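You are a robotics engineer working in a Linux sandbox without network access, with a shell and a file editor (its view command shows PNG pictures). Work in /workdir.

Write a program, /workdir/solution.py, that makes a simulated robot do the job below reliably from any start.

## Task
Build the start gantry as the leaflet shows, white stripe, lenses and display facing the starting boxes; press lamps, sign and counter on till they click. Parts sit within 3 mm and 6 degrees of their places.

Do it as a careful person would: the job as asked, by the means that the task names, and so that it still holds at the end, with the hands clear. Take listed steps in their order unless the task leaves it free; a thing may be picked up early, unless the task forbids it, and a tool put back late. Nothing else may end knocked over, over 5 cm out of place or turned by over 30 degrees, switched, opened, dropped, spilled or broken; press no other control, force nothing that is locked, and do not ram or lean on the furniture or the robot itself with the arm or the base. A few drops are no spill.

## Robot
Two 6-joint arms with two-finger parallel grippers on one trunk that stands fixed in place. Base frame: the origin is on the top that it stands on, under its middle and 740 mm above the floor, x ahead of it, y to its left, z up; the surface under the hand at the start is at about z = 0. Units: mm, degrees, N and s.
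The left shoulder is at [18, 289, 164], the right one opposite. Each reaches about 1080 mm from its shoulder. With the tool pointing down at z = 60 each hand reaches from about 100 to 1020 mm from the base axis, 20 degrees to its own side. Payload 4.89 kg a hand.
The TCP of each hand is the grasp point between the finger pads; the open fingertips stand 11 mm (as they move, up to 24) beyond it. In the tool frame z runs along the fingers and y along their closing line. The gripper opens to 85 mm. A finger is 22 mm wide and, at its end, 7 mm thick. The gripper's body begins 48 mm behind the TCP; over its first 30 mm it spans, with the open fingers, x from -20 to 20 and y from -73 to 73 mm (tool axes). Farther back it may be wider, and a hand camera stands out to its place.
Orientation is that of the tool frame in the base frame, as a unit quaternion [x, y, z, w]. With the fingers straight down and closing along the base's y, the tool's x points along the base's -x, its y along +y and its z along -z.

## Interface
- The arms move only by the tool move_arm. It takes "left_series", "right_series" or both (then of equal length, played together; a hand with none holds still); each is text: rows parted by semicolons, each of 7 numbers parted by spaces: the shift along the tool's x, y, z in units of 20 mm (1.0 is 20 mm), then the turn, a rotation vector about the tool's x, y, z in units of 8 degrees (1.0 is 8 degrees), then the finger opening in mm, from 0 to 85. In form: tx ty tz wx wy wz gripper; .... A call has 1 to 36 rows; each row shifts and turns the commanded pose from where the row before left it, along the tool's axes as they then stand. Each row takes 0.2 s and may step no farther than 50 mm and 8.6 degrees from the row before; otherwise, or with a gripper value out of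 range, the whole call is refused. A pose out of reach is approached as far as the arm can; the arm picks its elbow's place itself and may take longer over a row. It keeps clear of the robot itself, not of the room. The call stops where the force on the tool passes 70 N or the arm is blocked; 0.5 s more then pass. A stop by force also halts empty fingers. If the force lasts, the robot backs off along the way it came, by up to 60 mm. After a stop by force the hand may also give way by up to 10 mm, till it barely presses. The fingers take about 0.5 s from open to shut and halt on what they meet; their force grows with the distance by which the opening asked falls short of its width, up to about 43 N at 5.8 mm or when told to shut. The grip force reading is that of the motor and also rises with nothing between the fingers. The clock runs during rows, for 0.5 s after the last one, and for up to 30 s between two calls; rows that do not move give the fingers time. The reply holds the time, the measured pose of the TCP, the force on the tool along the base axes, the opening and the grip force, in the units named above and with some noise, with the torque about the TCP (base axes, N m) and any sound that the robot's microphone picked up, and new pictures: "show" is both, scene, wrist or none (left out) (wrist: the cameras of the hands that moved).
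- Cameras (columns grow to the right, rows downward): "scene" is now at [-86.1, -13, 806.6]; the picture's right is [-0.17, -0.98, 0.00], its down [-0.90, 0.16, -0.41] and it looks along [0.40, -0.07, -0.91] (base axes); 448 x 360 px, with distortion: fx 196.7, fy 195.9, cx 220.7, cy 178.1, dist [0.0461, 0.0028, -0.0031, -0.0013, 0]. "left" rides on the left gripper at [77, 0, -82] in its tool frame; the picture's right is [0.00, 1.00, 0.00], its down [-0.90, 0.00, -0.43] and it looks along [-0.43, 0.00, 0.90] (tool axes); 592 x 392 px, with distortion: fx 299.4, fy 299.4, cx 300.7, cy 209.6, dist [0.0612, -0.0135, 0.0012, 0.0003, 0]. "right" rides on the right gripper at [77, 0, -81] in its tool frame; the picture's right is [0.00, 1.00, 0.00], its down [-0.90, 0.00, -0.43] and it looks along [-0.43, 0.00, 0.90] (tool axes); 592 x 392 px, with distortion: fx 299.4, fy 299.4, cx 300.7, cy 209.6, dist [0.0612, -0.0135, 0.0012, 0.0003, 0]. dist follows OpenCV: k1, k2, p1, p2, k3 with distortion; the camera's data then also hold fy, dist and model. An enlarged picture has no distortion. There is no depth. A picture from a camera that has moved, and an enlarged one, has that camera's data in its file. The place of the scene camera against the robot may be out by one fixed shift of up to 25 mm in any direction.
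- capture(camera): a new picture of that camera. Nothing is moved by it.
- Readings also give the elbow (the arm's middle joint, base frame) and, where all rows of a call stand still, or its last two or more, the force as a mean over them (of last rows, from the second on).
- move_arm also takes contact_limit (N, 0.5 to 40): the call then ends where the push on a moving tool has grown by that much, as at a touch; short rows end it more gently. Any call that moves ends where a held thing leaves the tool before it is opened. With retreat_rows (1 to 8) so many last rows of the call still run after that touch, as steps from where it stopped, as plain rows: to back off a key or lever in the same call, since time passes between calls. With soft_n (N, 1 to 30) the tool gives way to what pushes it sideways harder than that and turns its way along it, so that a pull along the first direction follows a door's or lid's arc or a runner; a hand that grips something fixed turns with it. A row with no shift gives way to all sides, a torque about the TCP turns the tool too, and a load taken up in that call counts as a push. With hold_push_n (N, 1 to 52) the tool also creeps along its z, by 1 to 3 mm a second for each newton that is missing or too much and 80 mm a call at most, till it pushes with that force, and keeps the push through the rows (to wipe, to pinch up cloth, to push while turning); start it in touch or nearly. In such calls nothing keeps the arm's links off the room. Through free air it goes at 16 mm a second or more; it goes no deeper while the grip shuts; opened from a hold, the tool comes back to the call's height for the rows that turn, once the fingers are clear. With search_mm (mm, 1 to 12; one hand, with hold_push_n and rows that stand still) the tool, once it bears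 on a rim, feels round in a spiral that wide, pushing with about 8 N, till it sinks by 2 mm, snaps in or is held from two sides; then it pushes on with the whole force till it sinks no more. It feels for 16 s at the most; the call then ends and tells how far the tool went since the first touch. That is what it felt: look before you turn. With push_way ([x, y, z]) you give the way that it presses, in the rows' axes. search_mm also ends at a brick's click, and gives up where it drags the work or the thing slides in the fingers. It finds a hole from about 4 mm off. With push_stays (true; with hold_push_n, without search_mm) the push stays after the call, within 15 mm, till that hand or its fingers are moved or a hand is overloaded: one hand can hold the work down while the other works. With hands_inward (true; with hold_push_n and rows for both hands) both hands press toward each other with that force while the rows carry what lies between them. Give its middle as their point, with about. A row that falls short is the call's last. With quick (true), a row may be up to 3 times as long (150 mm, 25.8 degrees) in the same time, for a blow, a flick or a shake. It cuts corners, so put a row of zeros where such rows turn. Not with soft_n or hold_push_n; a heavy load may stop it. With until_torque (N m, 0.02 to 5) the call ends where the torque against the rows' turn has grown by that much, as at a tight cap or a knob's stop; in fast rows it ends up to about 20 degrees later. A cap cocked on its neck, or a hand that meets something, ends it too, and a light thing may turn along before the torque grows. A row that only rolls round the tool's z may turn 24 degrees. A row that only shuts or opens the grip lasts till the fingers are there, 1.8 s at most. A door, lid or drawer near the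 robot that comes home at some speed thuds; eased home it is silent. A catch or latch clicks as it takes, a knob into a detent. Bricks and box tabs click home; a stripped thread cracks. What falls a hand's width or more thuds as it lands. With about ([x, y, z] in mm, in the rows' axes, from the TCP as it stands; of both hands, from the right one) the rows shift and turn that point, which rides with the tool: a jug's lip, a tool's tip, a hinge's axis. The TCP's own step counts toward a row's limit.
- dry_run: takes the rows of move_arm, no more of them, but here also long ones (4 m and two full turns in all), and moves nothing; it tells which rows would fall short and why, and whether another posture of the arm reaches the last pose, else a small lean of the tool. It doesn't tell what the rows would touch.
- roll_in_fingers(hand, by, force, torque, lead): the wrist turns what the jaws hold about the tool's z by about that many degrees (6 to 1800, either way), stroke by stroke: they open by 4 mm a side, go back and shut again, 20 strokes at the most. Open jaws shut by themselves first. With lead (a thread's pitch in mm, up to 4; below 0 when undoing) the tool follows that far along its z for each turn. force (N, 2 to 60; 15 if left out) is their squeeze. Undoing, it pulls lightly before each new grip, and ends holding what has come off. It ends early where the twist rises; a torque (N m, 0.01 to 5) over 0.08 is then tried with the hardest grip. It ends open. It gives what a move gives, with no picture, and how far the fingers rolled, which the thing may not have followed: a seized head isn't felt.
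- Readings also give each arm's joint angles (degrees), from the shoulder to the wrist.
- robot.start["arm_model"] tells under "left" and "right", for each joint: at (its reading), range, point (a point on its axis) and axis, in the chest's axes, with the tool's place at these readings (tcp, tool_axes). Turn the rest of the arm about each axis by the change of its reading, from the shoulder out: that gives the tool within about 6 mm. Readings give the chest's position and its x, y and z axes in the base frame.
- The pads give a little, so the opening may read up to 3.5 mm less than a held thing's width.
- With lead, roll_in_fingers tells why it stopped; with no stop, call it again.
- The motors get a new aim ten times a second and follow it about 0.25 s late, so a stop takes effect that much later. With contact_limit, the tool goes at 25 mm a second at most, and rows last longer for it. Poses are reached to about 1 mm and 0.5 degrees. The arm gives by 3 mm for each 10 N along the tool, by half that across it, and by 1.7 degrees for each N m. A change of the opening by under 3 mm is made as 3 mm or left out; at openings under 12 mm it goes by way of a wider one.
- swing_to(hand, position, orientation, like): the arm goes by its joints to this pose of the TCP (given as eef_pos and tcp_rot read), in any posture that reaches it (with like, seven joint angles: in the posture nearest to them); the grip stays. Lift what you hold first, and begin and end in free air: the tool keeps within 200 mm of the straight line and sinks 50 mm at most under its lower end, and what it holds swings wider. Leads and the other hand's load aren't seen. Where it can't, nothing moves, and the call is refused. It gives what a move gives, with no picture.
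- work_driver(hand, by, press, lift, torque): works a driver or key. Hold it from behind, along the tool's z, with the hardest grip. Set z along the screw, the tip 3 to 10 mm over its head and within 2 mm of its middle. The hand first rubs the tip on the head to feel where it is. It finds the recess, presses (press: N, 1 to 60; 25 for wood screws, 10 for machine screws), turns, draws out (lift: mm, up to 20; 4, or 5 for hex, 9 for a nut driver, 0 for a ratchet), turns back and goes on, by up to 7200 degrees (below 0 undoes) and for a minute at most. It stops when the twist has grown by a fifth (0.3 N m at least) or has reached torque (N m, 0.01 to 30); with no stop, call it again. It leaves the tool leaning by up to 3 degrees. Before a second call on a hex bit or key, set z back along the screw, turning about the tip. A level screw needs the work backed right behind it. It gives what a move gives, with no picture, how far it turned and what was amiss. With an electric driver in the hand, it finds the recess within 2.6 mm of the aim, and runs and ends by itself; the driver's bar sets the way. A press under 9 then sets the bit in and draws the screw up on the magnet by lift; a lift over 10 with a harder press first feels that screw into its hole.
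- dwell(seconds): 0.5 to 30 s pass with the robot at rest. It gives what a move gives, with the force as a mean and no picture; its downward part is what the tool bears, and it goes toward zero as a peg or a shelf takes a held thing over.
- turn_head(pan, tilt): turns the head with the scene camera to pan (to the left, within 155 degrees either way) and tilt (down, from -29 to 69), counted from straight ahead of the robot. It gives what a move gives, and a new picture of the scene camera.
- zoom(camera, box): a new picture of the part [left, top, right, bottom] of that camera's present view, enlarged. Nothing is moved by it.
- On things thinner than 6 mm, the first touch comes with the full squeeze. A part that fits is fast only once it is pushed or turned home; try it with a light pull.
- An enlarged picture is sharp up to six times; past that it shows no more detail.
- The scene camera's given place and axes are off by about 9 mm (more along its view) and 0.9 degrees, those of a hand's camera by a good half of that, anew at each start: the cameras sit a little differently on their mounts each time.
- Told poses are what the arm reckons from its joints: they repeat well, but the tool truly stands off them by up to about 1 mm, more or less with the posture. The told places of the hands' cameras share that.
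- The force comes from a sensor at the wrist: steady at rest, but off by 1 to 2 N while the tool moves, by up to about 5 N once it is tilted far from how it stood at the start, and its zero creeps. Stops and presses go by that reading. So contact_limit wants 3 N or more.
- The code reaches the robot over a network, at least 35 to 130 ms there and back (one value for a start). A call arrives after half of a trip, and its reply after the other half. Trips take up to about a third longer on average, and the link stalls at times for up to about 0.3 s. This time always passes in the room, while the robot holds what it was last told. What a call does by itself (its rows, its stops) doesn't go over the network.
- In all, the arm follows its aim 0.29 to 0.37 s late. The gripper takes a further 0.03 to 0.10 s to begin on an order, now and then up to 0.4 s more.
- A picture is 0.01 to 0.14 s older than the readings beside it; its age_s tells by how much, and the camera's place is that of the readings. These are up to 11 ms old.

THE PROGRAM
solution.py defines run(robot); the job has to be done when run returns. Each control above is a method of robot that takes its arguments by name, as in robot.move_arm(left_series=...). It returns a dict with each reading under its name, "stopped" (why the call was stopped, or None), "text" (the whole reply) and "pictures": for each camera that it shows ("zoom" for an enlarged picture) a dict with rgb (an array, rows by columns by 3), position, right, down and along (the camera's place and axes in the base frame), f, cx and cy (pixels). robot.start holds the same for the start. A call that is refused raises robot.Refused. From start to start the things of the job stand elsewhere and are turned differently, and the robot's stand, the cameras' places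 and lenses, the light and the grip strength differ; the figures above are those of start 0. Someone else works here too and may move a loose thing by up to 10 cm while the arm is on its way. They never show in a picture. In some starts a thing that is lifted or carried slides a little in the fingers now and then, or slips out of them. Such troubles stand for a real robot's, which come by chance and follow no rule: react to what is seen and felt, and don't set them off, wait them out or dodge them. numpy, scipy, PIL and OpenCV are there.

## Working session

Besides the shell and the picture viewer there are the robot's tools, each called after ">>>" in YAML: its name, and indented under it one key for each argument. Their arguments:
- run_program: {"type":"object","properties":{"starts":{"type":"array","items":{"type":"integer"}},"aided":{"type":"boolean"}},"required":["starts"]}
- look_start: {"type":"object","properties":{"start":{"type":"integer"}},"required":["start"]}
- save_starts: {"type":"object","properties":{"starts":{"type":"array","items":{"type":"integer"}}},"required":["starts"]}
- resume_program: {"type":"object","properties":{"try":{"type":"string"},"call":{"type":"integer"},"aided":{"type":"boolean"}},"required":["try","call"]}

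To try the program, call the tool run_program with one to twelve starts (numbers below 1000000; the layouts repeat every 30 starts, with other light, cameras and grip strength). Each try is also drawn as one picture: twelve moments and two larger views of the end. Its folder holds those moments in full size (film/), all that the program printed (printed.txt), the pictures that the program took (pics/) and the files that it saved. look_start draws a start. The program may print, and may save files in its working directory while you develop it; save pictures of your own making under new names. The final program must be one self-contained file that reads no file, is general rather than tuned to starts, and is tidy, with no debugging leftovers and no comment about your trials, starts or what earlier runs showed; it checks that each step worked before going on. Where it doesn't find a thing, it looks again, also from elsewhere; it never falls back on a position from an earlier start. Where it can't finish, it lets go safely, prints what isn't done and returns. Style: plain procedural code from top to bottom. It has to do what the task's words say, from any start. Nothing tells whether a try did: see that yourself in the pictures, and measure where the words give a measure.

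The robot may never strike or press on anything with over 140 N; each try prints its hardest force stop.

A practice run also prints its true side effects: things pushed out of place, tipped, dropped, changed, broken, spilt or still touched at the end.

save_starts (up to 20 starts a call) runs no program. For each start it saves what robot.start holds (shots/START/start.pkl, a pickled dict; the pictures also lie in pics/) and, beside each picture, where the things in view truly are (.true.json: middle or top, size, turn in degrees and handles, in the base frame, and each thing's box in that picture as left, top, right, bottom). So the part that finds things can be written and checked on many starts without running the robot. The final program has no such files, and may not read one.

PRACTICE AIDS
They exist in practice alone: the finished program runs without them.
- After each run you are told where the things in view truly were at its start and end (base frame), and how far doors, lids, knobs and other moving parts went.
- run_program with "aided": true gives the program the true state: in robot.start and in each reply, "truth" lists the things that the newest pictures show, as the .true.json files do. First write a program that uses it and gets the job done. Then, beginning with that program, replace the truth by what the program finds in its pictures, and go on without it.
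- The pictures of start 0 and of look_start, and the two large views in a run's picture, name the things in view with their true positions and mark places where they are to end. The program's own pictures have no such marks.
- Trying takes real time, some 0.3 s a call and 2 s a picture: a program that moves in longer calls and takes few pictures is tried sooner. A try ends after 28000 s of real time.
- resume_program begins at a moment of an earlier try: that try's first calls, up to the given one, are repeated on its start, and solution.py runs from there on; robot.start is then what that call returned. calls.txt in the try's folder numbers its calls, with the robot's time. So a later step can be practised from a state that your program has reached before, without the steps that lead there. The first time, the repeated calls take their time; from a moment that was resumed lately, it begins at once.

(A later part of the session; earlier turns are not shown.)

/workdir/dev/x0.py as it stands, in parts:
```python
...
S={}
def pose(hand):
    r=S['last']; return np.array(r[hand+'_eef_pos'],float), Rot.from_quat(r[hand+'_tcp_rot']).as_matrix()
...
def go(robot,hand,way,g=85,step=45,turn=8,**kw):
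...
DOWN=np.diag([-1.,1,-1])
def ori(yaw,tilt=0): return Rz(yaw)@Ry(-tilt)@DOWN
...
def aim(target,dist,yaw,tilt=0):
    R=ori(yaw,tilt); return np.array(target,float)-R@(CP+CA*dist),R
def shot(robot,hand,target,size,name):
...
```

```bash
cd /workdir; cat > dev/mont.py <<'E'
import sys
from PIL import Image, ImageDraw
import os
cols=int(sys.argv[1]); sc=float(sys.argv[2]); fs=sys.argv[3:]
ims=[Image.open(f).convert('RGB') for f in fs]
ims=[i.resize((int(i.width*sc),int(i.height*sc)),Image.LANCZOS) for i in ims]
w=max(i.width for i in ims); h=max(i.height for i in ims)
W=Image.new('RGB',(w*cols,h*((len(ims)+cols-1)//cols)))
for k,i in enumerate(ims):
    ImageDraw.Draw(i).text((2,2),os.path.basename(fs[k])[:-4],fill=(255,255,0)); W.paste(i,(w*(k%cols),h*(k//cols)))
W.save('/tmp/a.png')
E
cd runs/004_start0; cut -c1-700 printed.txt | grep -v "^\[{"; python3 ../../dev/mont.py 3 1 plate.png plateR.png plateL.png peg1.png peg2.png tower.png towertop.png towerfoot.png tyre.png barrier.png sign.png counter.png; cp /tmp/a.png /tmp/b.png;  python3 -c "
from PIL import Image
import glob
for f in glob.glob('leaf*.png'): Image.open(f).rotate(180).save('/tmp/'+f)"; python3 ../../dev/mont.py 3 1 /tmp/leaf*.png
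```

```text
left at [449.8 249.9 300.1] err [-0.2 -0.1  0.1] [-0.11  0.11  0.  ] F [-0.2, -0.1, 0.7] w 85.3 0.0 1.6
right at [ 366.9 -175.3  186.2] err [-0.05 -0.3   0.15] [-0.34 -0.06 -0.04] F [-0.6, 0.3, 0.8] w 85.3 0.1 3.7
right at [ 276.3 -249.9  130.1] err [18.8  30.1  20.19] [ 0.15 -9.93 -0.29] F [1.4, 0.5, 0.2] w 85.3 0.1 6.5
right at [ 298.9 -175.   225.1] err [-0.87  0.   -0.56] [0.   0.23 0.23] F [0.5, 0.0, 0.1] w 85.3 0.0 10.4
right at [ 505.1 -184.2  279.8] err [ 0.16 -0.2  -0.54] [ 0.09 -0.42 -0.13] F [1.7, 0.0, 0.1] w 85.3 0.0 12.2
{'stopped': None, 'text': 'right hand would fall short: row 1 (row 1: joint 2 at its end (1 is at the shoulder); short by 138.0 mm and 0.0 degrees; no clear posture reaches the last pose from here)', 'right hand would fall short': 'row 1 (row 1: joint 2 at its end (1 is at the shoulder); short by 138.0 mm and 0.0 degrees; no clear posture reaches the last pose from here)', 'truth': [{'name': 'striped barrier', 'centre': [587.0, 94.0, 15.0], 'size': [20.0, 100.0, 30.0], 'yaw': -142.0, 'tilt': 0, 'foot_top_z': [0.0, 30.0]}, {'name': 'tyre stack', 'centre': [435.0, 18.0, 17.0], 'size': [26.0, 26.0, 30.0], 'yaw': -164.0, 'tilt': 0, 'foot_top_z': [2.0, 32.0]}, {'name': 'lattice tower', 'centre': 
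22.661131858825684
```

View /tmp/b.png

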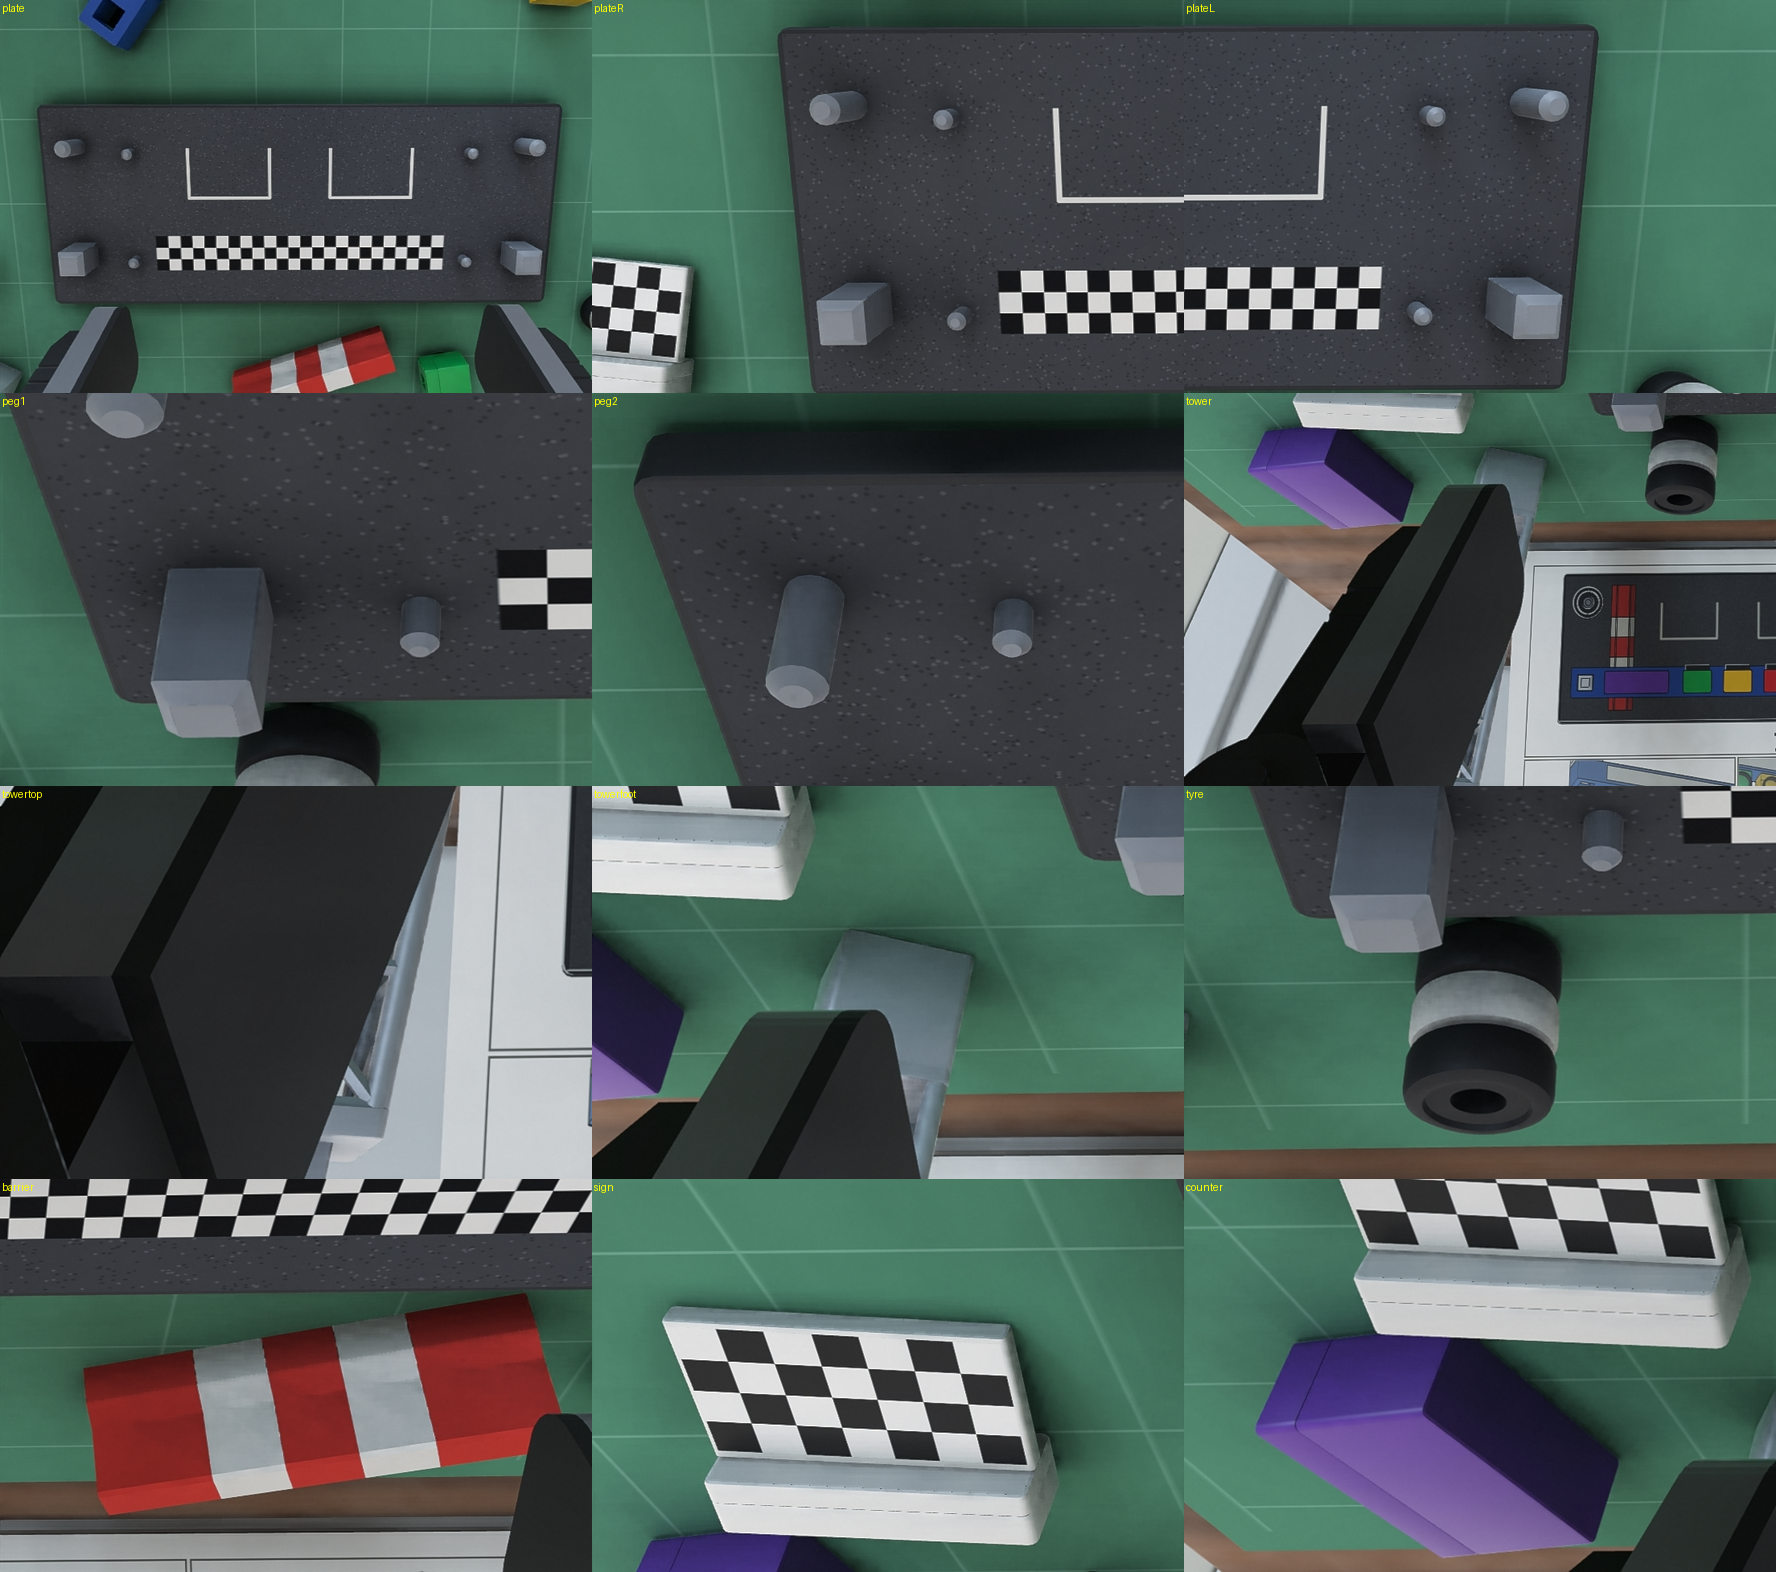

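View /tmp/a.png

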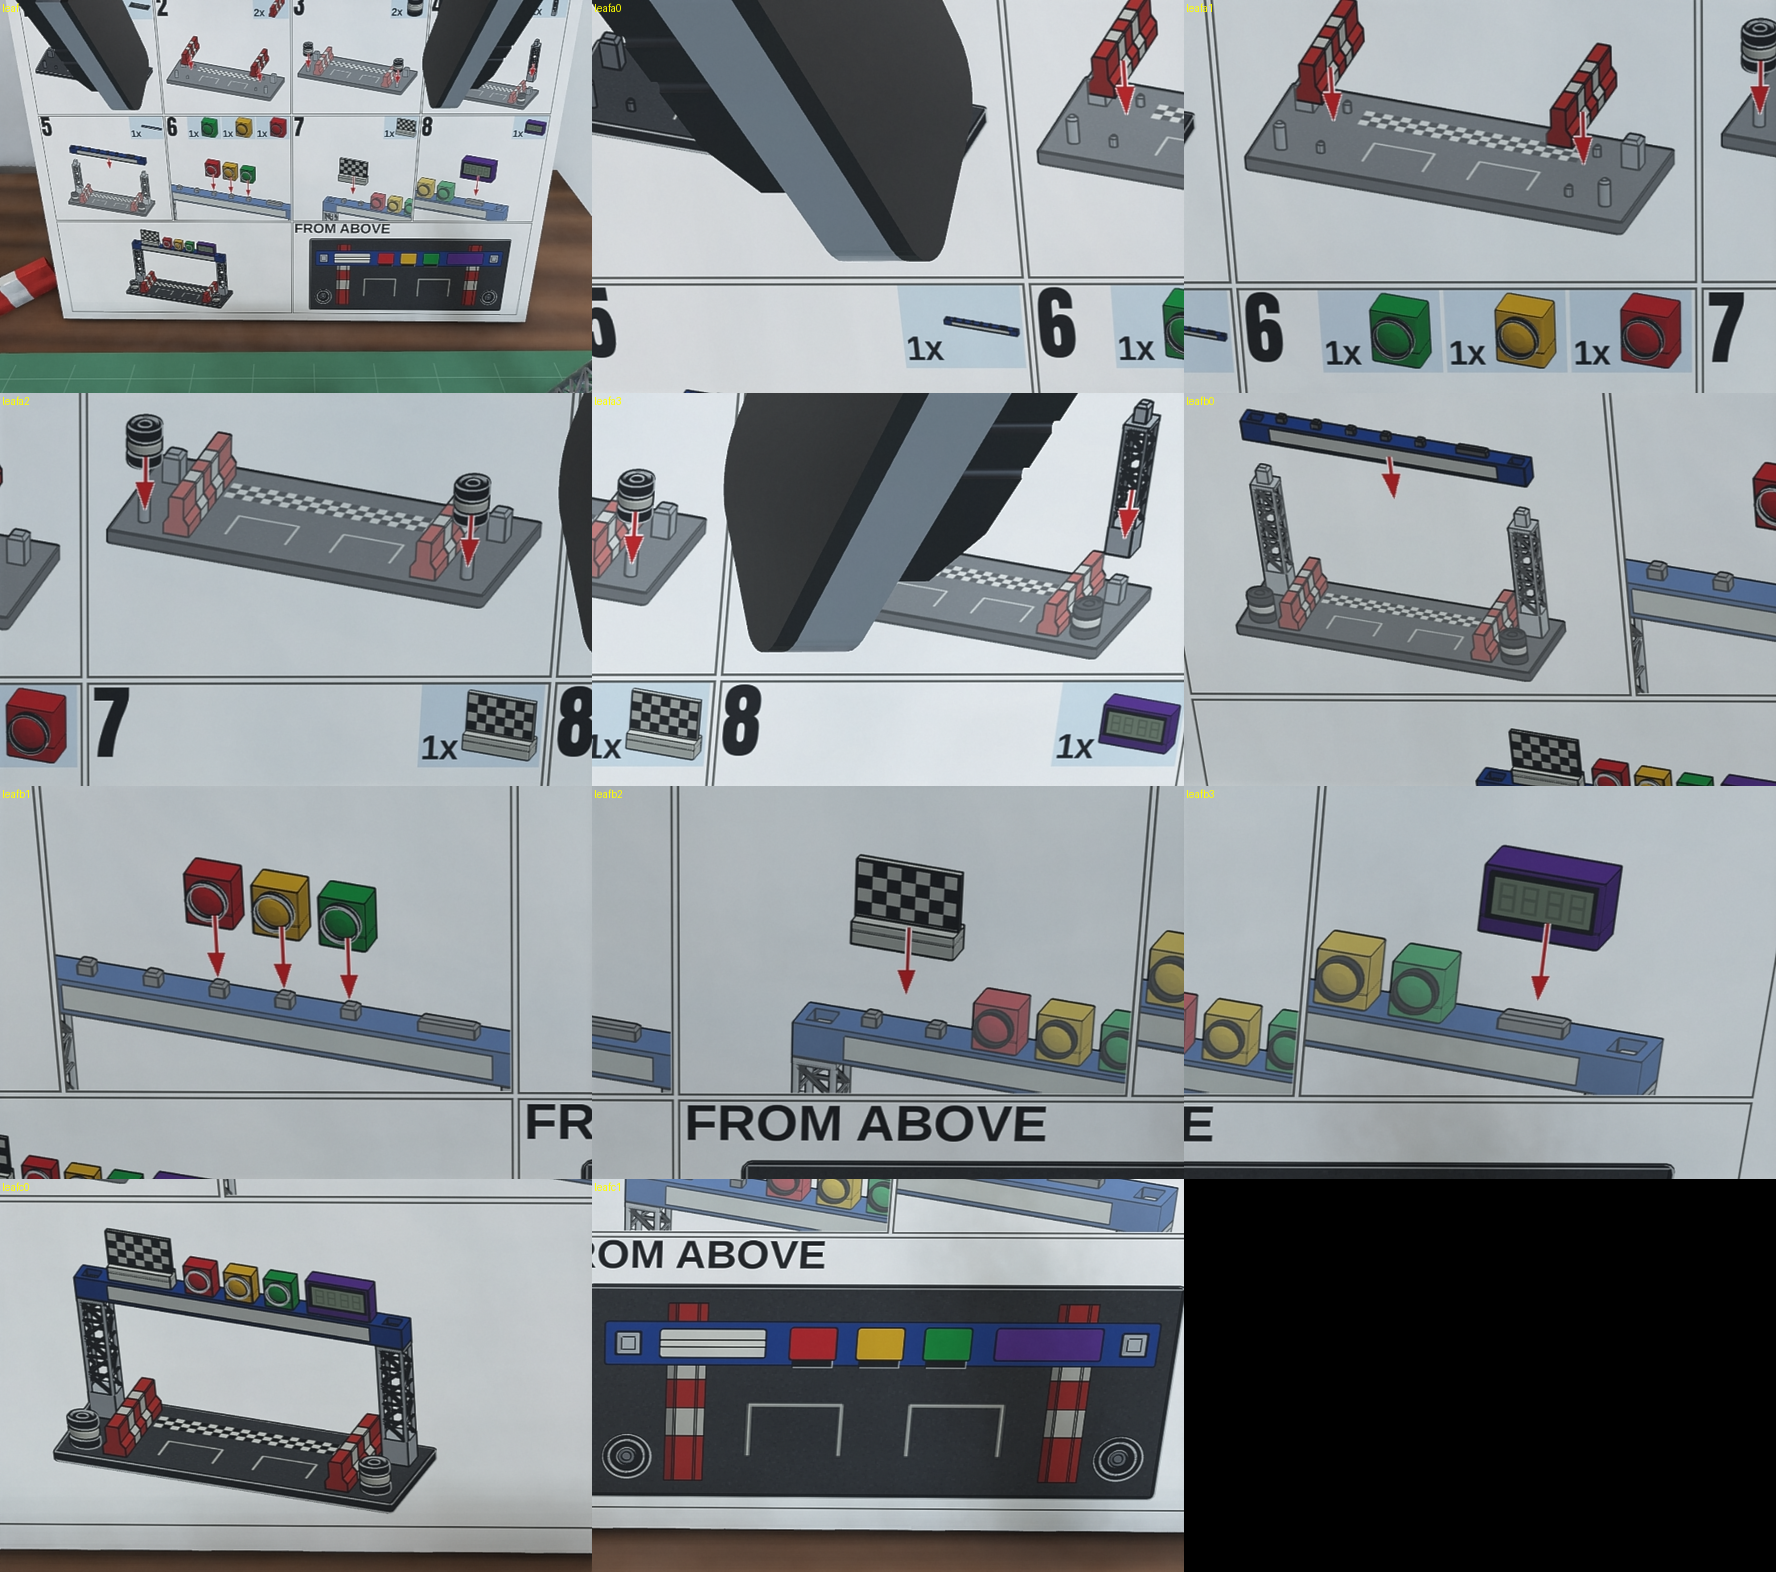

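```bash
cd /workdir; cat > /tmp/k.py <<'E'
import pickle,numpy as np
for s in range(8):
    d=pickle.load(open(f'shots/{s}/start.pkl','rb'))
    for h,sg in (('left',-1),('right',1)):
        m=d['arm_model'][h]; P=np.array(m['point']); A=np.array(m['axis']); 
        n=A[1]; u=np.array([n[1],-n[0],0])
        L=[( (p-P[0])@u,(p-P[0])@n,p[2]) for p in list(P[1:])+[np.array(m['tcp'])]]
        L=np.array(L)
        print(h,P[0],np.round(L[:,1],1),np.round([np.hypot(*(L[i+1]-L[i])[[0,2]]) for i in range(1,6)],1),np.round(np.array(m['tcp'])+d['chest position']-d[h+'_eef_pos'],1))
    for c in ('left','right'):
        p=d['pictures'][c]
        from scipy.spatial.transform import Rotation as Rot
        R=Rot.from_quat(d[c+'_tcp_rot']).as_matrix()
        print('   ',c,np.round(R.T@(p['position']-d[c+'_eef_pos']),1),np.round(R.T@p['along'],3),p['f'],p['cx'],p['cy'],p['dist'])
E
python3 /tmp/k.py; cat runs/004_start0/pics/0{03,04}*.json
```

```text
left [ 60. 420.   0.] [-138.  -138.    -7.    -7.  -134.  -133.8 -133.7] [425.  392.    0.  141.5 142. ] [0.2 0.1 0.2]
right [  60. -420.    0.] [138.  138.    7.    7.1 134.  134.  134. ] [4.250e+02 3.920e+02 1.000e-01 1.414e+02 1.421e+02] [ 0.2 -0.1  0.2]
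    left [ 77.1   0.7 -82.1] [-0.431 -0.001  0.902] 299.4 300.7 209.6 [ 0.0612 -0.0135  0.0012  0.0003  0.    ]
    right [ 76.6  -0.1 -81. ] [-0.431 -0.     0.902] 299.4 300.7 209.6 [ 0.0612 -0.0135  0.0012  0.0003  0.    ]
left [ 60. 420.   0.] [-138. -138.   -7.   -7. -134. -134. -134.] [425.1 392.    0.  141.5 142. ] [ 0.  -0.3  0.3]
right [  60. -420.    0.] [138.  138.    7.    7.  134.  134.  134.1] [425.  392.    0.  141.4 142.1] [-0.2 -0.3  0.1]
    left [ 77.   -0.8 -82.4] [-0.429 -0.     0.903] 299.4 300.7 209.6 [ 0.0612 -0.0135  0.0012  0.0003  0.    ]
    right [ 77.2   0.2 -80.8] [-0.428 -0.001  0.904] 299.4 300.7 209.6 [ 0.0612 -0.0135  0.0012  0.0003  0.    ]
left [ 60. 420.   0.] [-138.  -138.    -7.    -7.  -134.  -134.  -134.1] [425.1 392.    0.  141.5 142. ] [ 0.2 -0.5  0. ]
right [  60. -420.    0.] [138.  138.    7.    7.  134.  134.  133.9] [425.1 392.    0.  141.4 142.1] [-0.2  0.  -0.1]
    left [ 77.3   0.7 -82.3] [-0.43  -0.001  0.903] 299.4 300.7 209.6 [ 0.0612 -0.0135  0.0012  0.0003  0.    ]
    right [ 76.7   0.5 -80.6] [-0.43  -0.001  0.903] 299.4 300.7 209.6 [ 0.0612 -0.0135  0.0012  0.0003  0.    ]
left [ 60. 420.   0.] [-138.  -138.    -7.    -7.  -134.  -134.  -134.1] [425.1 392.    0.  141.4 142. ] [-0.2 -0.6  0.2]
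right [  60. -420.    0.] [138. 138.   7.   7. 134. 134. 134.] [425.  392.    0.  141.4 142.1] [-0.1 -0.5  0. ]
    left [ 77.    0.7 -82.1] [-0.428  0.     0.904] 299.4 300.7 209.6 [ 0.0612 -0.0135  0.0012  0.0003  0.    ]
    right [ 78.2  -0.1 -79.5] [-0.429  0.     0.903] 299.4 300.7 209.6 [ 0.0612 -0.0135  0.0012  0.0003  0.    ]
left [ 60. 420.   0.] [-138.  -138.    -7.    -6.9 -134.  -134.1 -134.1] [4.250e+02 3.920e+02 1.000e-01 1.413e+02 1.421e+02] [ 0.  -0.3 -0.1]
right [  60. -420.    0.] [138.  138.    7.    7.1 134.  134.  133.9] [425.  392.    0.  141.5 142. ] [-0.3  0.  -0.3]
    left [ 77.3  -1.3 -82.4] [-0.431 -0.001  0.902] 299.4 300.7 209.6 [ 0.0612 -0.0135  0.0012  0.0003  0.    ]
    right [ 77.5   0.3 -80.6] [-0.431 -0.001  0.902] 299.4 300.7 209.6 [ 0.0612 -0.0135  0.0012  0.0003  0.    ]
left [ 60. 420.   0.] [-138. -138.   -7.   -7. -134. -134. -134.] [425.  392.    0.  141.3 142.1] [ 0.  -0.1  0.1]
right [  60. -420.    0.] [138.  138.    7.    7.  134.  133.9 133.8] [425.  392.    0.  141.4 142. ] [-0.3 -0.1  0.3]
    left [ 76.3  -0.7 -82.1] [-0.43   0.001  0.903] 299.4 300.7 209.6 [ 0.0612 -0.0135  0.0012  0.0003  0.    ]
    right [ 77.    0.1 -80.8] [-0.43   0.001  0.903] 299.4 300.7 209.6 [ 0.0612 -0.0135  0.0012  0.0003  0.    ]
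left [ 60. 420.   0.] [-138.  -138.    -7.    -7.  -134.  -133.9 -134. ] [425.  392.    0.  141.4 142.1] [ 0.2 -0.1 -0.1]
right [  60. -420.    0.] [138.  138.    7.    7.  134.  133.9 133.7] [4.250e+02 3.920e+02 1.000e-01 1.415e+02 1.420e+02] [-0.4  0.   0.1]
    left [ 77.1   1.2 -82.4] [-0.429 -0.     0.903] 299.4 300.7 209.6 [ 0.0612 -0.0135  0.0012  0.0003  0.    ]
    right [ 76.7   0.3 -80.6] [-0.428 -0.001  0.904] 299.4 300.7 209.6 [ 0.0612 -0.0135  0.0012  0.0003  0.    ]
left [ 60. 420.   0.] [-138.  -138.    -7.    -7.  -134.  -134.1 -134.1] [425.1 392.    0.  141.4 142.1] [ 0.  -0.4  0.2]
right [  60. -420.    0.] [138.  138.    7.    7.  134.  133.8 133.6] [4.251e+02 3.920e+02 1.000e-01 1.415e+02 1.421e+02] [-0.3 -0.3  0.2]
    left [ 76.   -0.6 -82.3] [-0.43  -0.     0.903] 299.4 300.7 209.6 [ 0.0612 -0.0135  0.0012  0.0003  0.    ]
    right [ 77.2  -0.5 -80.8] [-0.43   0.001  0.903] 299.4 300.7 209.6 [ 0.0612 -0.0135  0.0012  0.0003  0.    ]
{"position": [314.0, -174.7, 284.2], "right": [-0.0018, 1.0, -0.0054], "down": [0.9835, 0.0028, 0.1807], "along": [0.1808, -0.005, -0.9835], "f": 462.1, "cx": 294.9, "cy": 196.6, "age_s": 0.024}{"position": [314.1, -175.0, 284.3], "right": [-0.0014, 1.0, -0.0042], "down": [0.9835, 0.0022, 0.181], "along": [0.181, -0.0039, -0.9835], "f": 854.9, "cx": 663.2, "cy": 198.1, "age_s": 0.042}
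```

```bash
cd /workdir; cat >> dev/x0.py <<'E'
def ik(hand,p,R):
    s=1 if hand=='right' else -1
    z=R[:,2]; W=p-242*z; d=W[:2]-[60,-420*s]; r2=d@d-134**2
    if r2<50**2: return None
    r=np.sqrt(r2); h=np.arctan2(d[1],d[0])-np.arctan2(s*134,r)
    u=np.array([np.cos(h),np.sin(h),0]); n=np.array([-np.sin(h),np.cos(h),0])
    a=np.cross(z,n); a/=np.linalg.norm(a)
    x=r-100*a@u; zz=W[2]-100*a[2]-164
    c=(x*x+zz*zz-425**2-392**2)/(2*425*392)
    if abs(c)>1: return None
    q4=np.arccos(c); q2=np.arctan2(x,zz)-np.arctan2(392*np.sin(q4),425+392*np.cos(q4))
    q5=q2+q4-np.arctan2(-a[2],a@u); q6=np.arccos(-s*z@n*-1)
    q7=s*np.arctan2(R[:,1]@a,R[:,1]@np.cross(a,z))
    return np.degrees([s*h,q2,0,q4,q5,q6,q7])
def ok(hand,p,R):
    q=ik(hand,p,R)
    return q is not None and q[3]<150 and q[3]>15 and abs(q[6])<170
E
cat dev/x0.py > solution.py; cat >> solution.py <<'E'
def views(robot,H,name,target,size,dist,vs,up=300):
    for k,(yaw,tilt) in enumerate(vs):
        p,R=aim(target,dist,yaw,tilt)
        if not ok(H,p,R): print('skip',name,k); continue
        p0,R0=pose(H)
        r=go(robot,H,[([p0[0],p0[1],max(p0[2],200)],R0),([p[0],p[1],max(p[2],200)],R),(p,R)])
        print(name,k,np.round(ik(H,*pose(H)),1),r[H+'_joint angles'])
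        robot.dwell(seconds=0.5)
        shot(robot,H,target,size,'%s%d'%(name,k))
def run(robot):
    S['last']=robot.start
    H='right'
    go(robot,'left',[([450,350,300],DOWN)])
    views(robot,H,'plate',[365,-175,10],240,290,[(0,-15),(0,5),(40,0),(80,0),(120,-10),(-40,-5),(-80,0),(-100,-20),(0,-35)])
    views(robot,H,'plateR',[365,-270,10],120,230,[(0,-15),(-60,10),(30,-30)])
    views(robot,H,'plateL',[365,-80,10],120,230,[(0,-15),(60,10),(-30,-30)])
    views(robot,H,'tower',[392,99,70],150,290,[(21,25),(60,25),(111,25),(21,-20)])
    views(robot,H,'tyre',[435,18,17],50,250,[(50,20),(50,-25)])
    views(robot,H,'barrier',[470,-168,17],90,230,[(19,25),(109,25),(19,-25),(-50,20)])
    views(robot,H,'red',[233,66,13],45,200,[(36,30),(126,30),(-54,30),(36,-25)])
    views(robot,H,'yellow',[239,-32,13],45,200,[(86,30),(-94,30),(130,30),(86,-25)])
    views(robot,H,'beam',[156,-200,15],220,260,[(53,-25),(100,-25),(140,0),(-127,0),(-127,-25),(-127,20)])
    views(robot,H,'sign',[402,-395,8],70,260,[(-6,-25),(-96,20),(84,20),(160,10),(-150,10)])
    views(robot,H,'counter',[475,-440,8],70,260,[(-6,-25),(100,20),(-80,20),(10,10),(-150,10)])
    go(robot,H,[([450,-300,330],DOWN)])
    go(robot,H,[([380,-150,280],ori(0))])
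    p,R=aim([380,-150,330],300,-90,55)
    go(robot,'left',[(p,R)])
    for k,(yaw,g) in enumerate([(0,85),(0,24),(90,85),(90,54),(90,24),(90,0),(-90,30)]):
        go(robot,H,[([380,-150,280],ori(yaw))]*6,g)
        z=shot(robot,'left',[380,-150,340],230,'grip%d'%k)
        pickle.dump((pose(H),S['last']['right_grip_width']),open('grip%d.pose'%k,'wb'))
        if k<6: pickle.dump(robot.capture(camera='right')['pictures']['right'],open('own%d.pkl'%k,'wb'))
E
```

```text
(no output)
```

>>> run_program:
  starts: [0]

```text
start 0: the program crashed; ended at 165 s after 115 calls; force stops 0; side effects: none; picture: runs/005_start0/film.png
truly, at the start (base frame, mm): striped barrier middle [587.0, 94.0, 15.0], turned -142.0 degrees; tyre stack middle [435.0, 18.0, 17.0], turned -164.0 degrees; lattice tower middle [392.0, 99.0, 70.0], turned -69.0 degrees; striped barrier middle [470.0, -168.0, 17.0], turned 19.0 degrees; tyre stack middle [457.0, -297.0, 17.0], turned 177.0 degrees; lattice tower middle [482.0, -373.0, 70.0], turned -118.0 degrees; blue gantry beam middle [156.0, -200.0, 15.0], turned -37.0 degrees; red start lamp middle [233.0, 66.0, 13.0], turned -54.0 degrees; yellow start lamp middle [239.0, -32.0, 13.0], turned -4.0 degrees; green start lamp middle [474.0, -84.0, 13.0], turned -170.0 degrees; chequered sign middle [402.0, -395.0, 8.0], turned -96.0 degrees; purple lap counter middle [475.0, -440.0, 11.0], turned -170.0 degrees; gantry leaflet middle [664.0, -184.0, 133.0], turned -91.0 degrees; teal body shell middle [359.0, 290.0, 24.0], turned -93.0 degrees; start plate middle [365.0, -175.0, 19.0], turned -90.0 degrees; red top deck middle [445.0, 400.0, 14.0], turned -90.0 degrees
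truly, at the end (base frame, mm): striped barrier middle [587.0, 94.0, 15.0], turned -142.0 degrees; tyre stack middle [435.0, 18.0, 17.0], turned -164.0 degrees; lattice tower middle [392.0, 99.0, 70.0], turned -69.0 degrees; striped barrier middle [470.0, -168.0, 17.0], turned 19.0 degrees; blue gantry beam middle [156.0, -200.0, 15.0], turned -37.0 degrees; red start lamp middle [233.0, 66.0, 13.0], turned -54.0 degrees; yellow start lamp middle [239.0, -32.0, 13.0], turned -4.0 degrees; green start lamp middle [474.0, -84.0, 13.0], turned -170.0 degrees; start plate middle [365.0, -175.0, 19.0], turned -90.0 degrees; red top deck middle [445.0, 400.0, 14.0], turned -90.0 degrees; teal body shell middle [359.0, 290.0, 24.0], turned -93.0 degrees; deck rest middle [445.0, 400.0, 8.0], turned -90.0 degrees; kit chassis middle [356.0, 525.0, 70.0], turned -90.0 degrees; white-spoked kit wheel middle [313.0, 400.0, 19.0], turned 180.0 degrees; white-spoked kit wheel middle [269.0, 400.0, 19.0], turned 180.0 degrees; wheel rack middle [290.0, 400.0, 7.0], turned -90.0 degrees
 0.0, 135.8, 121.3, 61.9, -112.4]
right at [241.5   0.7 105.3] err [ 0.18 -0.47 -0.77] [-0.18  0.   -0.19] F [-0.5, -0.8, 1.2] w 85.3 0.1 143.0
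yellow 3 [ 56.3  15.8   0.  106.7 100.6 102.3 -27.2] [56.2, 15.9, 0.0, 106.6, 100.5, 102.2, -27.2]
right at [ 175.7 -173.4  168.2] err [0.03 0.5  0.15] [0.07 0.26 0.04] F [-0.3, -0.8, 1.7] w 85.3 0.0 147.0
beam 0 [ 40.5 -14.7   0.  126.6  87.6  95.1 -11.4] [40.5, -14.6, 0.0, 126.6, 87.6, 95.1, -11.4]
right at [ 150.7 -167.6  168.1] err [0.38 0.21 0.05] [ 0.21 -0.07  0.1 ] F [-0.2, -1.0, 1.6] w 85.3 0.1 150.7
beam 1 [ 56.4 -16.5   0.  129.3  93.9 106.8 -40.8] [56.5, -16.5, 0.0, 129.3, 94.0, 106.9, -40.8]
right at [ 182.6 -222.4  167.2] err [-0.26  0.14 -0.32] [ 0.11 -0.04  0.12] F [1.1, 0.4, 1.1] w 85.3 0.1 154.4
beam 2 [  23.1  -44.3    0.   142.9   98.5   90.1 -117. ] [23.2, -44.3, 0.0, 142.9, 98.6, 90.1, -117.0]
right at [ 177.9 -184.2  200. ] err [  0.8  -12.2   32.48] [  0.15  -0.05 -24.62] F [-0.1, -0.4, 0.2] w 85.3 0.1 158.7
beam 3 [  33.   -37.8    0.   136.3   98.6   90.1 -175.3] [33.0, -37.9, 0.0, 136.3, 98.6, 90.1, -175.4]
skip beam 4
right at [ 178.7 -180.8  200.1] err [-28.52 -48.77  53.77] [ -3.87 -18.68 -23.47] F [0.1, -0.8, -0.1] w 85.3 0.0 161.3
beam 5 [  33.9  -36.2    0.   135.5   98.3   90.4 -175.4] [34.0, -36.2, 0.0, 135.5, 98.4, 90.5, -175.4]
right at [ 178.9 -180.   200.1] err [-255.6   218.42   39.05] [  30.5    11.06 -141.58] F [0.1, -0.1, 0.5] w 85.3 0.0 163.8
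sign 0 [  34.1  -36.     0.   135.4   98.5   90.4 -175.7] [34.1, -36.1, 0.0, 135.5, 98.5, 90.5, -175.7]
Traceback (most recent call last):
  File "solution.py", line 82, in run
    views(robot,H,'sign',[402,-395,8],70,260,[(-6,-25),(-96,20),(84,20),(160,10),(-150,10)])
    ~~~~~^^^^^^^^^^^^^^^^^^^^^^^^^^^^^^^^^^^^^^^^^^^^^^^^^^^^^^^^^^^^^^^^^^^^^^^^^^^^^^^^^^^
  File "solution.py", line 68, in views
    shot(robot,H,target,size,'%s%d'%(name,k))
    ~~~~^^^^^^^^^^^^^^^^^^^^^^^^^^^^^^^^^^^^^
  File "solution.py", line 40, in shot
    r=robot.zoom(camera=hand,box=box); z=r['pictures']['zoom']
Refused: 600 is not a number from 0 to 592
```

```bash
cd /workdir/runs/005_start0; grep -v "^right at" printed.txt | head -30 | cut -c1-140; python3 ../../dev/mont.py 4 0.8 tower?.png tyre?.png barrier?.png red?.png yellow?.png beam[012].png
```

```text
left at [449.7 349.9 299.7] err [-0.3 -0.1 -0.3] [-0.11  0.11  0.  ] F [-0.3, -0.6, 1.0] w 85.3 0.0 1.9
plate 0 [ 16.   -6.3   0.  115.9  95.4  86.1  15.5] [16.0, -6.3, 0.0, 115.9, 95.4, 86.1, 15.5]
plate 1 [ 24.1 -22.8   0.  133.3 114.9  92.   24. ] [24.1, -22.7, 0.0, 133.2, 114.8, 92.0, 24.0]
plate 2 [ 15.4 -21.1   0.  130.3 108.8  89.8 -24.7] [15.4, -21.2, 0.0, 130.3, 108.9, 89.8, -24.7]
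plate 3 [ 11.4 -19.3   0.  129.2 110.2  89.8 -68.3] [11.4, -19.3, 0.0, 129.2, 110.3, 89.8, -68.3]
plate 4 [ 22.9 -12.3   0.  124.6 113.7 100.2 -97.4] [22.9, -12.3, 0.0, 124.5, 113.6, 100.1, -97.4]
plate 5 [ 20.4 -13.7   0.  124.3 108.1  85.7  60.4] [20.3, -13.6, 0.0, 124.3, 108.0, 85.7, 60.3]
plate 6 [ 25.7  -9.1   0.  122.  112.9  89.7 105.6] [25.7, -9.0, 0.0, 121.9, 112.8, 89.8, 105.6]
plate 7 [  2.6 -24.    0.  134.5 115.   70.5 103.4] [2.6, -24.0, 0.0, 134.5, 115.1, 70.5, 103.4]
plate 8 [12.2 13.4  0.  97.1 76.2 83.4 10. ] [12.2, 13.4, 0.0, 97.2, 76.2, 83.4, 10.0]
plateR 0 [  2.3  -7.4   0.  126.2 103.7  89.3   2.4] [2.4, -7.4, 0.0, 126.3, 103.8, 89.2, 2.3]
plateR 1 [ 17.9 -15.4   0.  137.7 124.4  99.9  78. ] [17.8, -15.4, 0.0, 137.7, 124.4, 99.9, 77.9]
plateR 2 [ 12.    8.1   0.  112.2  91.5  98.9 -16.1] [12.0, 8.0, 0.0, 112.2, 91.5, 98.9, -16.1]
plateL 0 [ 26.7   7.    0.  112.3 106.   83.5  26. ] [26.7, 7.0, 0.0, 112.3, 106.0, 83.5, 26.1]
plateL 1 [ 24.3  -9.2   0.  135.1 134.2  84.  -35.4] [24.3, -9.2, 0.0, 135.1, 134.2, 84.0, -35.4]
plateL 2 [ 14.8  10.    0.  111.7  99.2  69.3  40.9] [14.8, 9.9, 0.0, 111.7, 99.2, 69.3, 40.9]
tower 0 [ 57.2   0.2   0.  119.5 140.6 104.5  33.5] [57.2, 0.2, 0.0, 119.4, 140.5, 104.6, 33.5]
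tower 1 [ 36.1  -8.5   0.  127.8 142.4  80.1 -22.1] [36.1, -8.5, 0.0, 127.8, 142.4, 80.2, -22.1]
tower 2 [ 22.2   5.4   0.  108.  114.   65.2 -88.4] [22.2, 5.4, 0.0, 108.1, 114.0, 65.2, -88.5]
tower 3 [41.4 27.9  0.  65.8 74.9 83.  19.5] [41.4, 27.9, 0.0, 65.8, 74.8, 83.1, 19.5]
tyre 0 [ 3.030e+01 -1.000e-01  0.000e+00  1.301e+02  1.489e+02  8.330e+01
 -1.870e+01] [30.3, -0.1, 0.0, 130.1, 149.0, 83.3, -18.7]
tyre 1 [ 38.7  32.7   0.   72.1  80.1  94.9 -10. ] [38.8, 32.7, 0.0, 72.1, 80.2, 94.9, -10.1]
barrier 0 [ 13.2 -10.7   0.  147.1 161.2  87.4  -5.3] [13.2, -10.7, 0.0, 147.1, 161.3, 87.5, -5.3]
barrier 1 [  -6.1    5.2    0.   120.4  114.4   67.2 -117.5] [-6.1, 5.2, 0.0, 120.4, 114.4, 67.2, -117.4]
barrier 2 [16.3 21.   0.  93.  88.7 91.2 -2.4] [16.2, 21.0, 0.0, 93.0, 88.8, 91.2, -2.4]
barrier 3 [ 33.    6.8   0.  120.3 129.8 110.1  82.6] [33.0, 6.8, 0.0, 120.3, 129.9, 110.1, 82.7]
red 0 [ 65.2   7.1   0.  139.5 173.5 104.1  25.6] [65.2, 7.1, 0.0, 139.5, 173.4, 104.2, 25.6]
red 1 [ 33.3   6.3   0.  129.3 133.8  60.1 -93.4] [33.3, 6.2, 0.0, 129.3, 133.8, 60.1, -93.3]
red 2 [  55.8   21.7    0.    83.1   75.    88.2 -175.2] [55.8, 21.7, 0.0, 83.1, 75.0, 88.3, -175.2]
```

View /tmp/a.png

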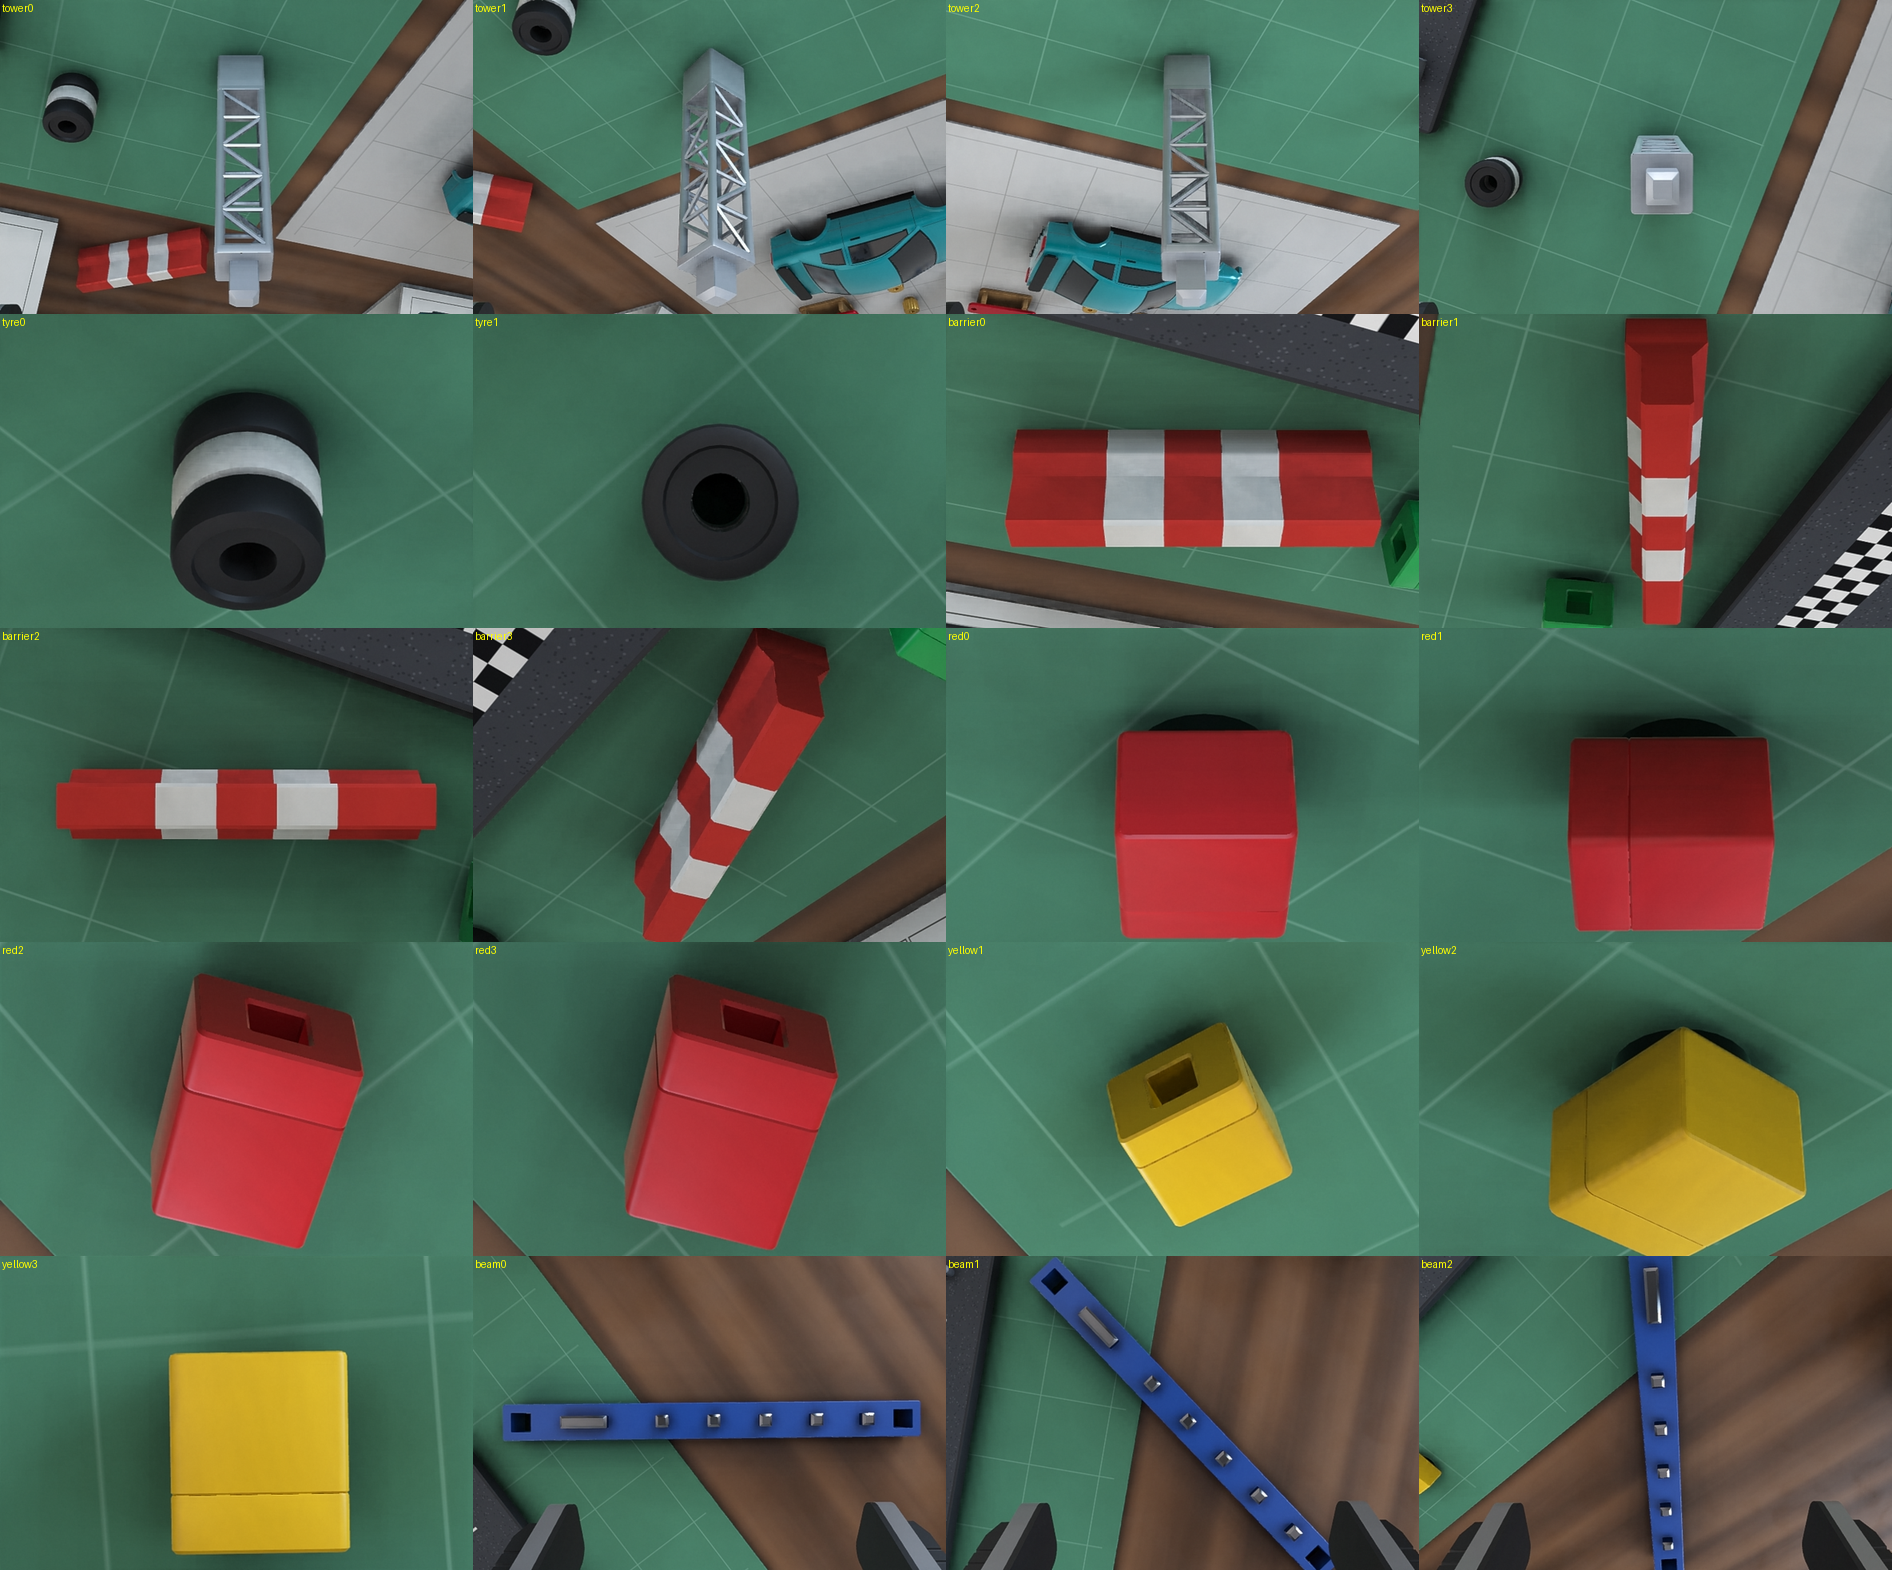

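```bash
cd /workdir; cat dev/x0.py > solution.py; cat >> solution.py <<'E'
def views(robot,H,name,target,size,dist,vs,up=300):
    for k,(yaw,tilt) in enumerate(vs):
        p,R=aim(target,dist,yaw,tilt)
        if not ok(H,p,R): print('skip',name,k); continue
        p0,R0=pose(H)
        r=go(robot,H,[([p0[0],p0[1],max(p0[2],230)],R0),([p[0],p[1],max(p[2],230)],R),(p,R)])
        robot.dwell(seconds=0.5)
        shot(robot,H,target,size,'%s%d'%(name,k))
def run(robot):
    S['last']=robot.start
    H='right'
    go(robot,'left',[([450,350,300],DOWN)])
    views(robot,H,'sign',[402,-395,8],70,290,[(-6,-25),(-96,20),(-6,-35),(84,10),(150,10),(60,-30),(-100,10),(-150,10),(-40,-30)])
    views(robot,H,'counter',[475,-440,8],70,290,[(-6,-25),(100,20),(10,-40),(-80,20),(-150,10),(-40,-30)])
    views(robot,H,'beam',[156,-200,15],150,230,[(53,-40),(53,-55)])
    go(robot,H,[([380,-150,280],ori(0))])
    p,R=aim([380,-150,330],300,-90,55)
    go(robot,'left',[([380,350,330],R),(p,R)])
    for k,(yaw,g) in enumerate([(0,85),(0,24),(90,85),(90,54),(90,24),(90,0),(0,12)]):
        go(robot,H,[([380,-150,280],ori(yaw))]*6,g)
        z=shot(robot,'left',[380,-150,340],230,'grip%d'%k)
        pickle.dump((pose(H),S['last']['right_grip_width']),open('grip%d.pose'%k,'wb'))
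        if k<6: pickle.dump(robot.capture(camera='right')['pictures']['right'],open('own%d.pkl'%k,'wb'))
    go(robot,'left',[([380,350,330],R),([450,300,330],DOWN)])
    go(robot,'right',[([450,-450,330],DOWN)])
    views(robot,'left','lplate',[365,-175,10],240,290,[(0,-15),(-40,0),(-100,0),(40,-20)])
E
```

```text
(no output)
```

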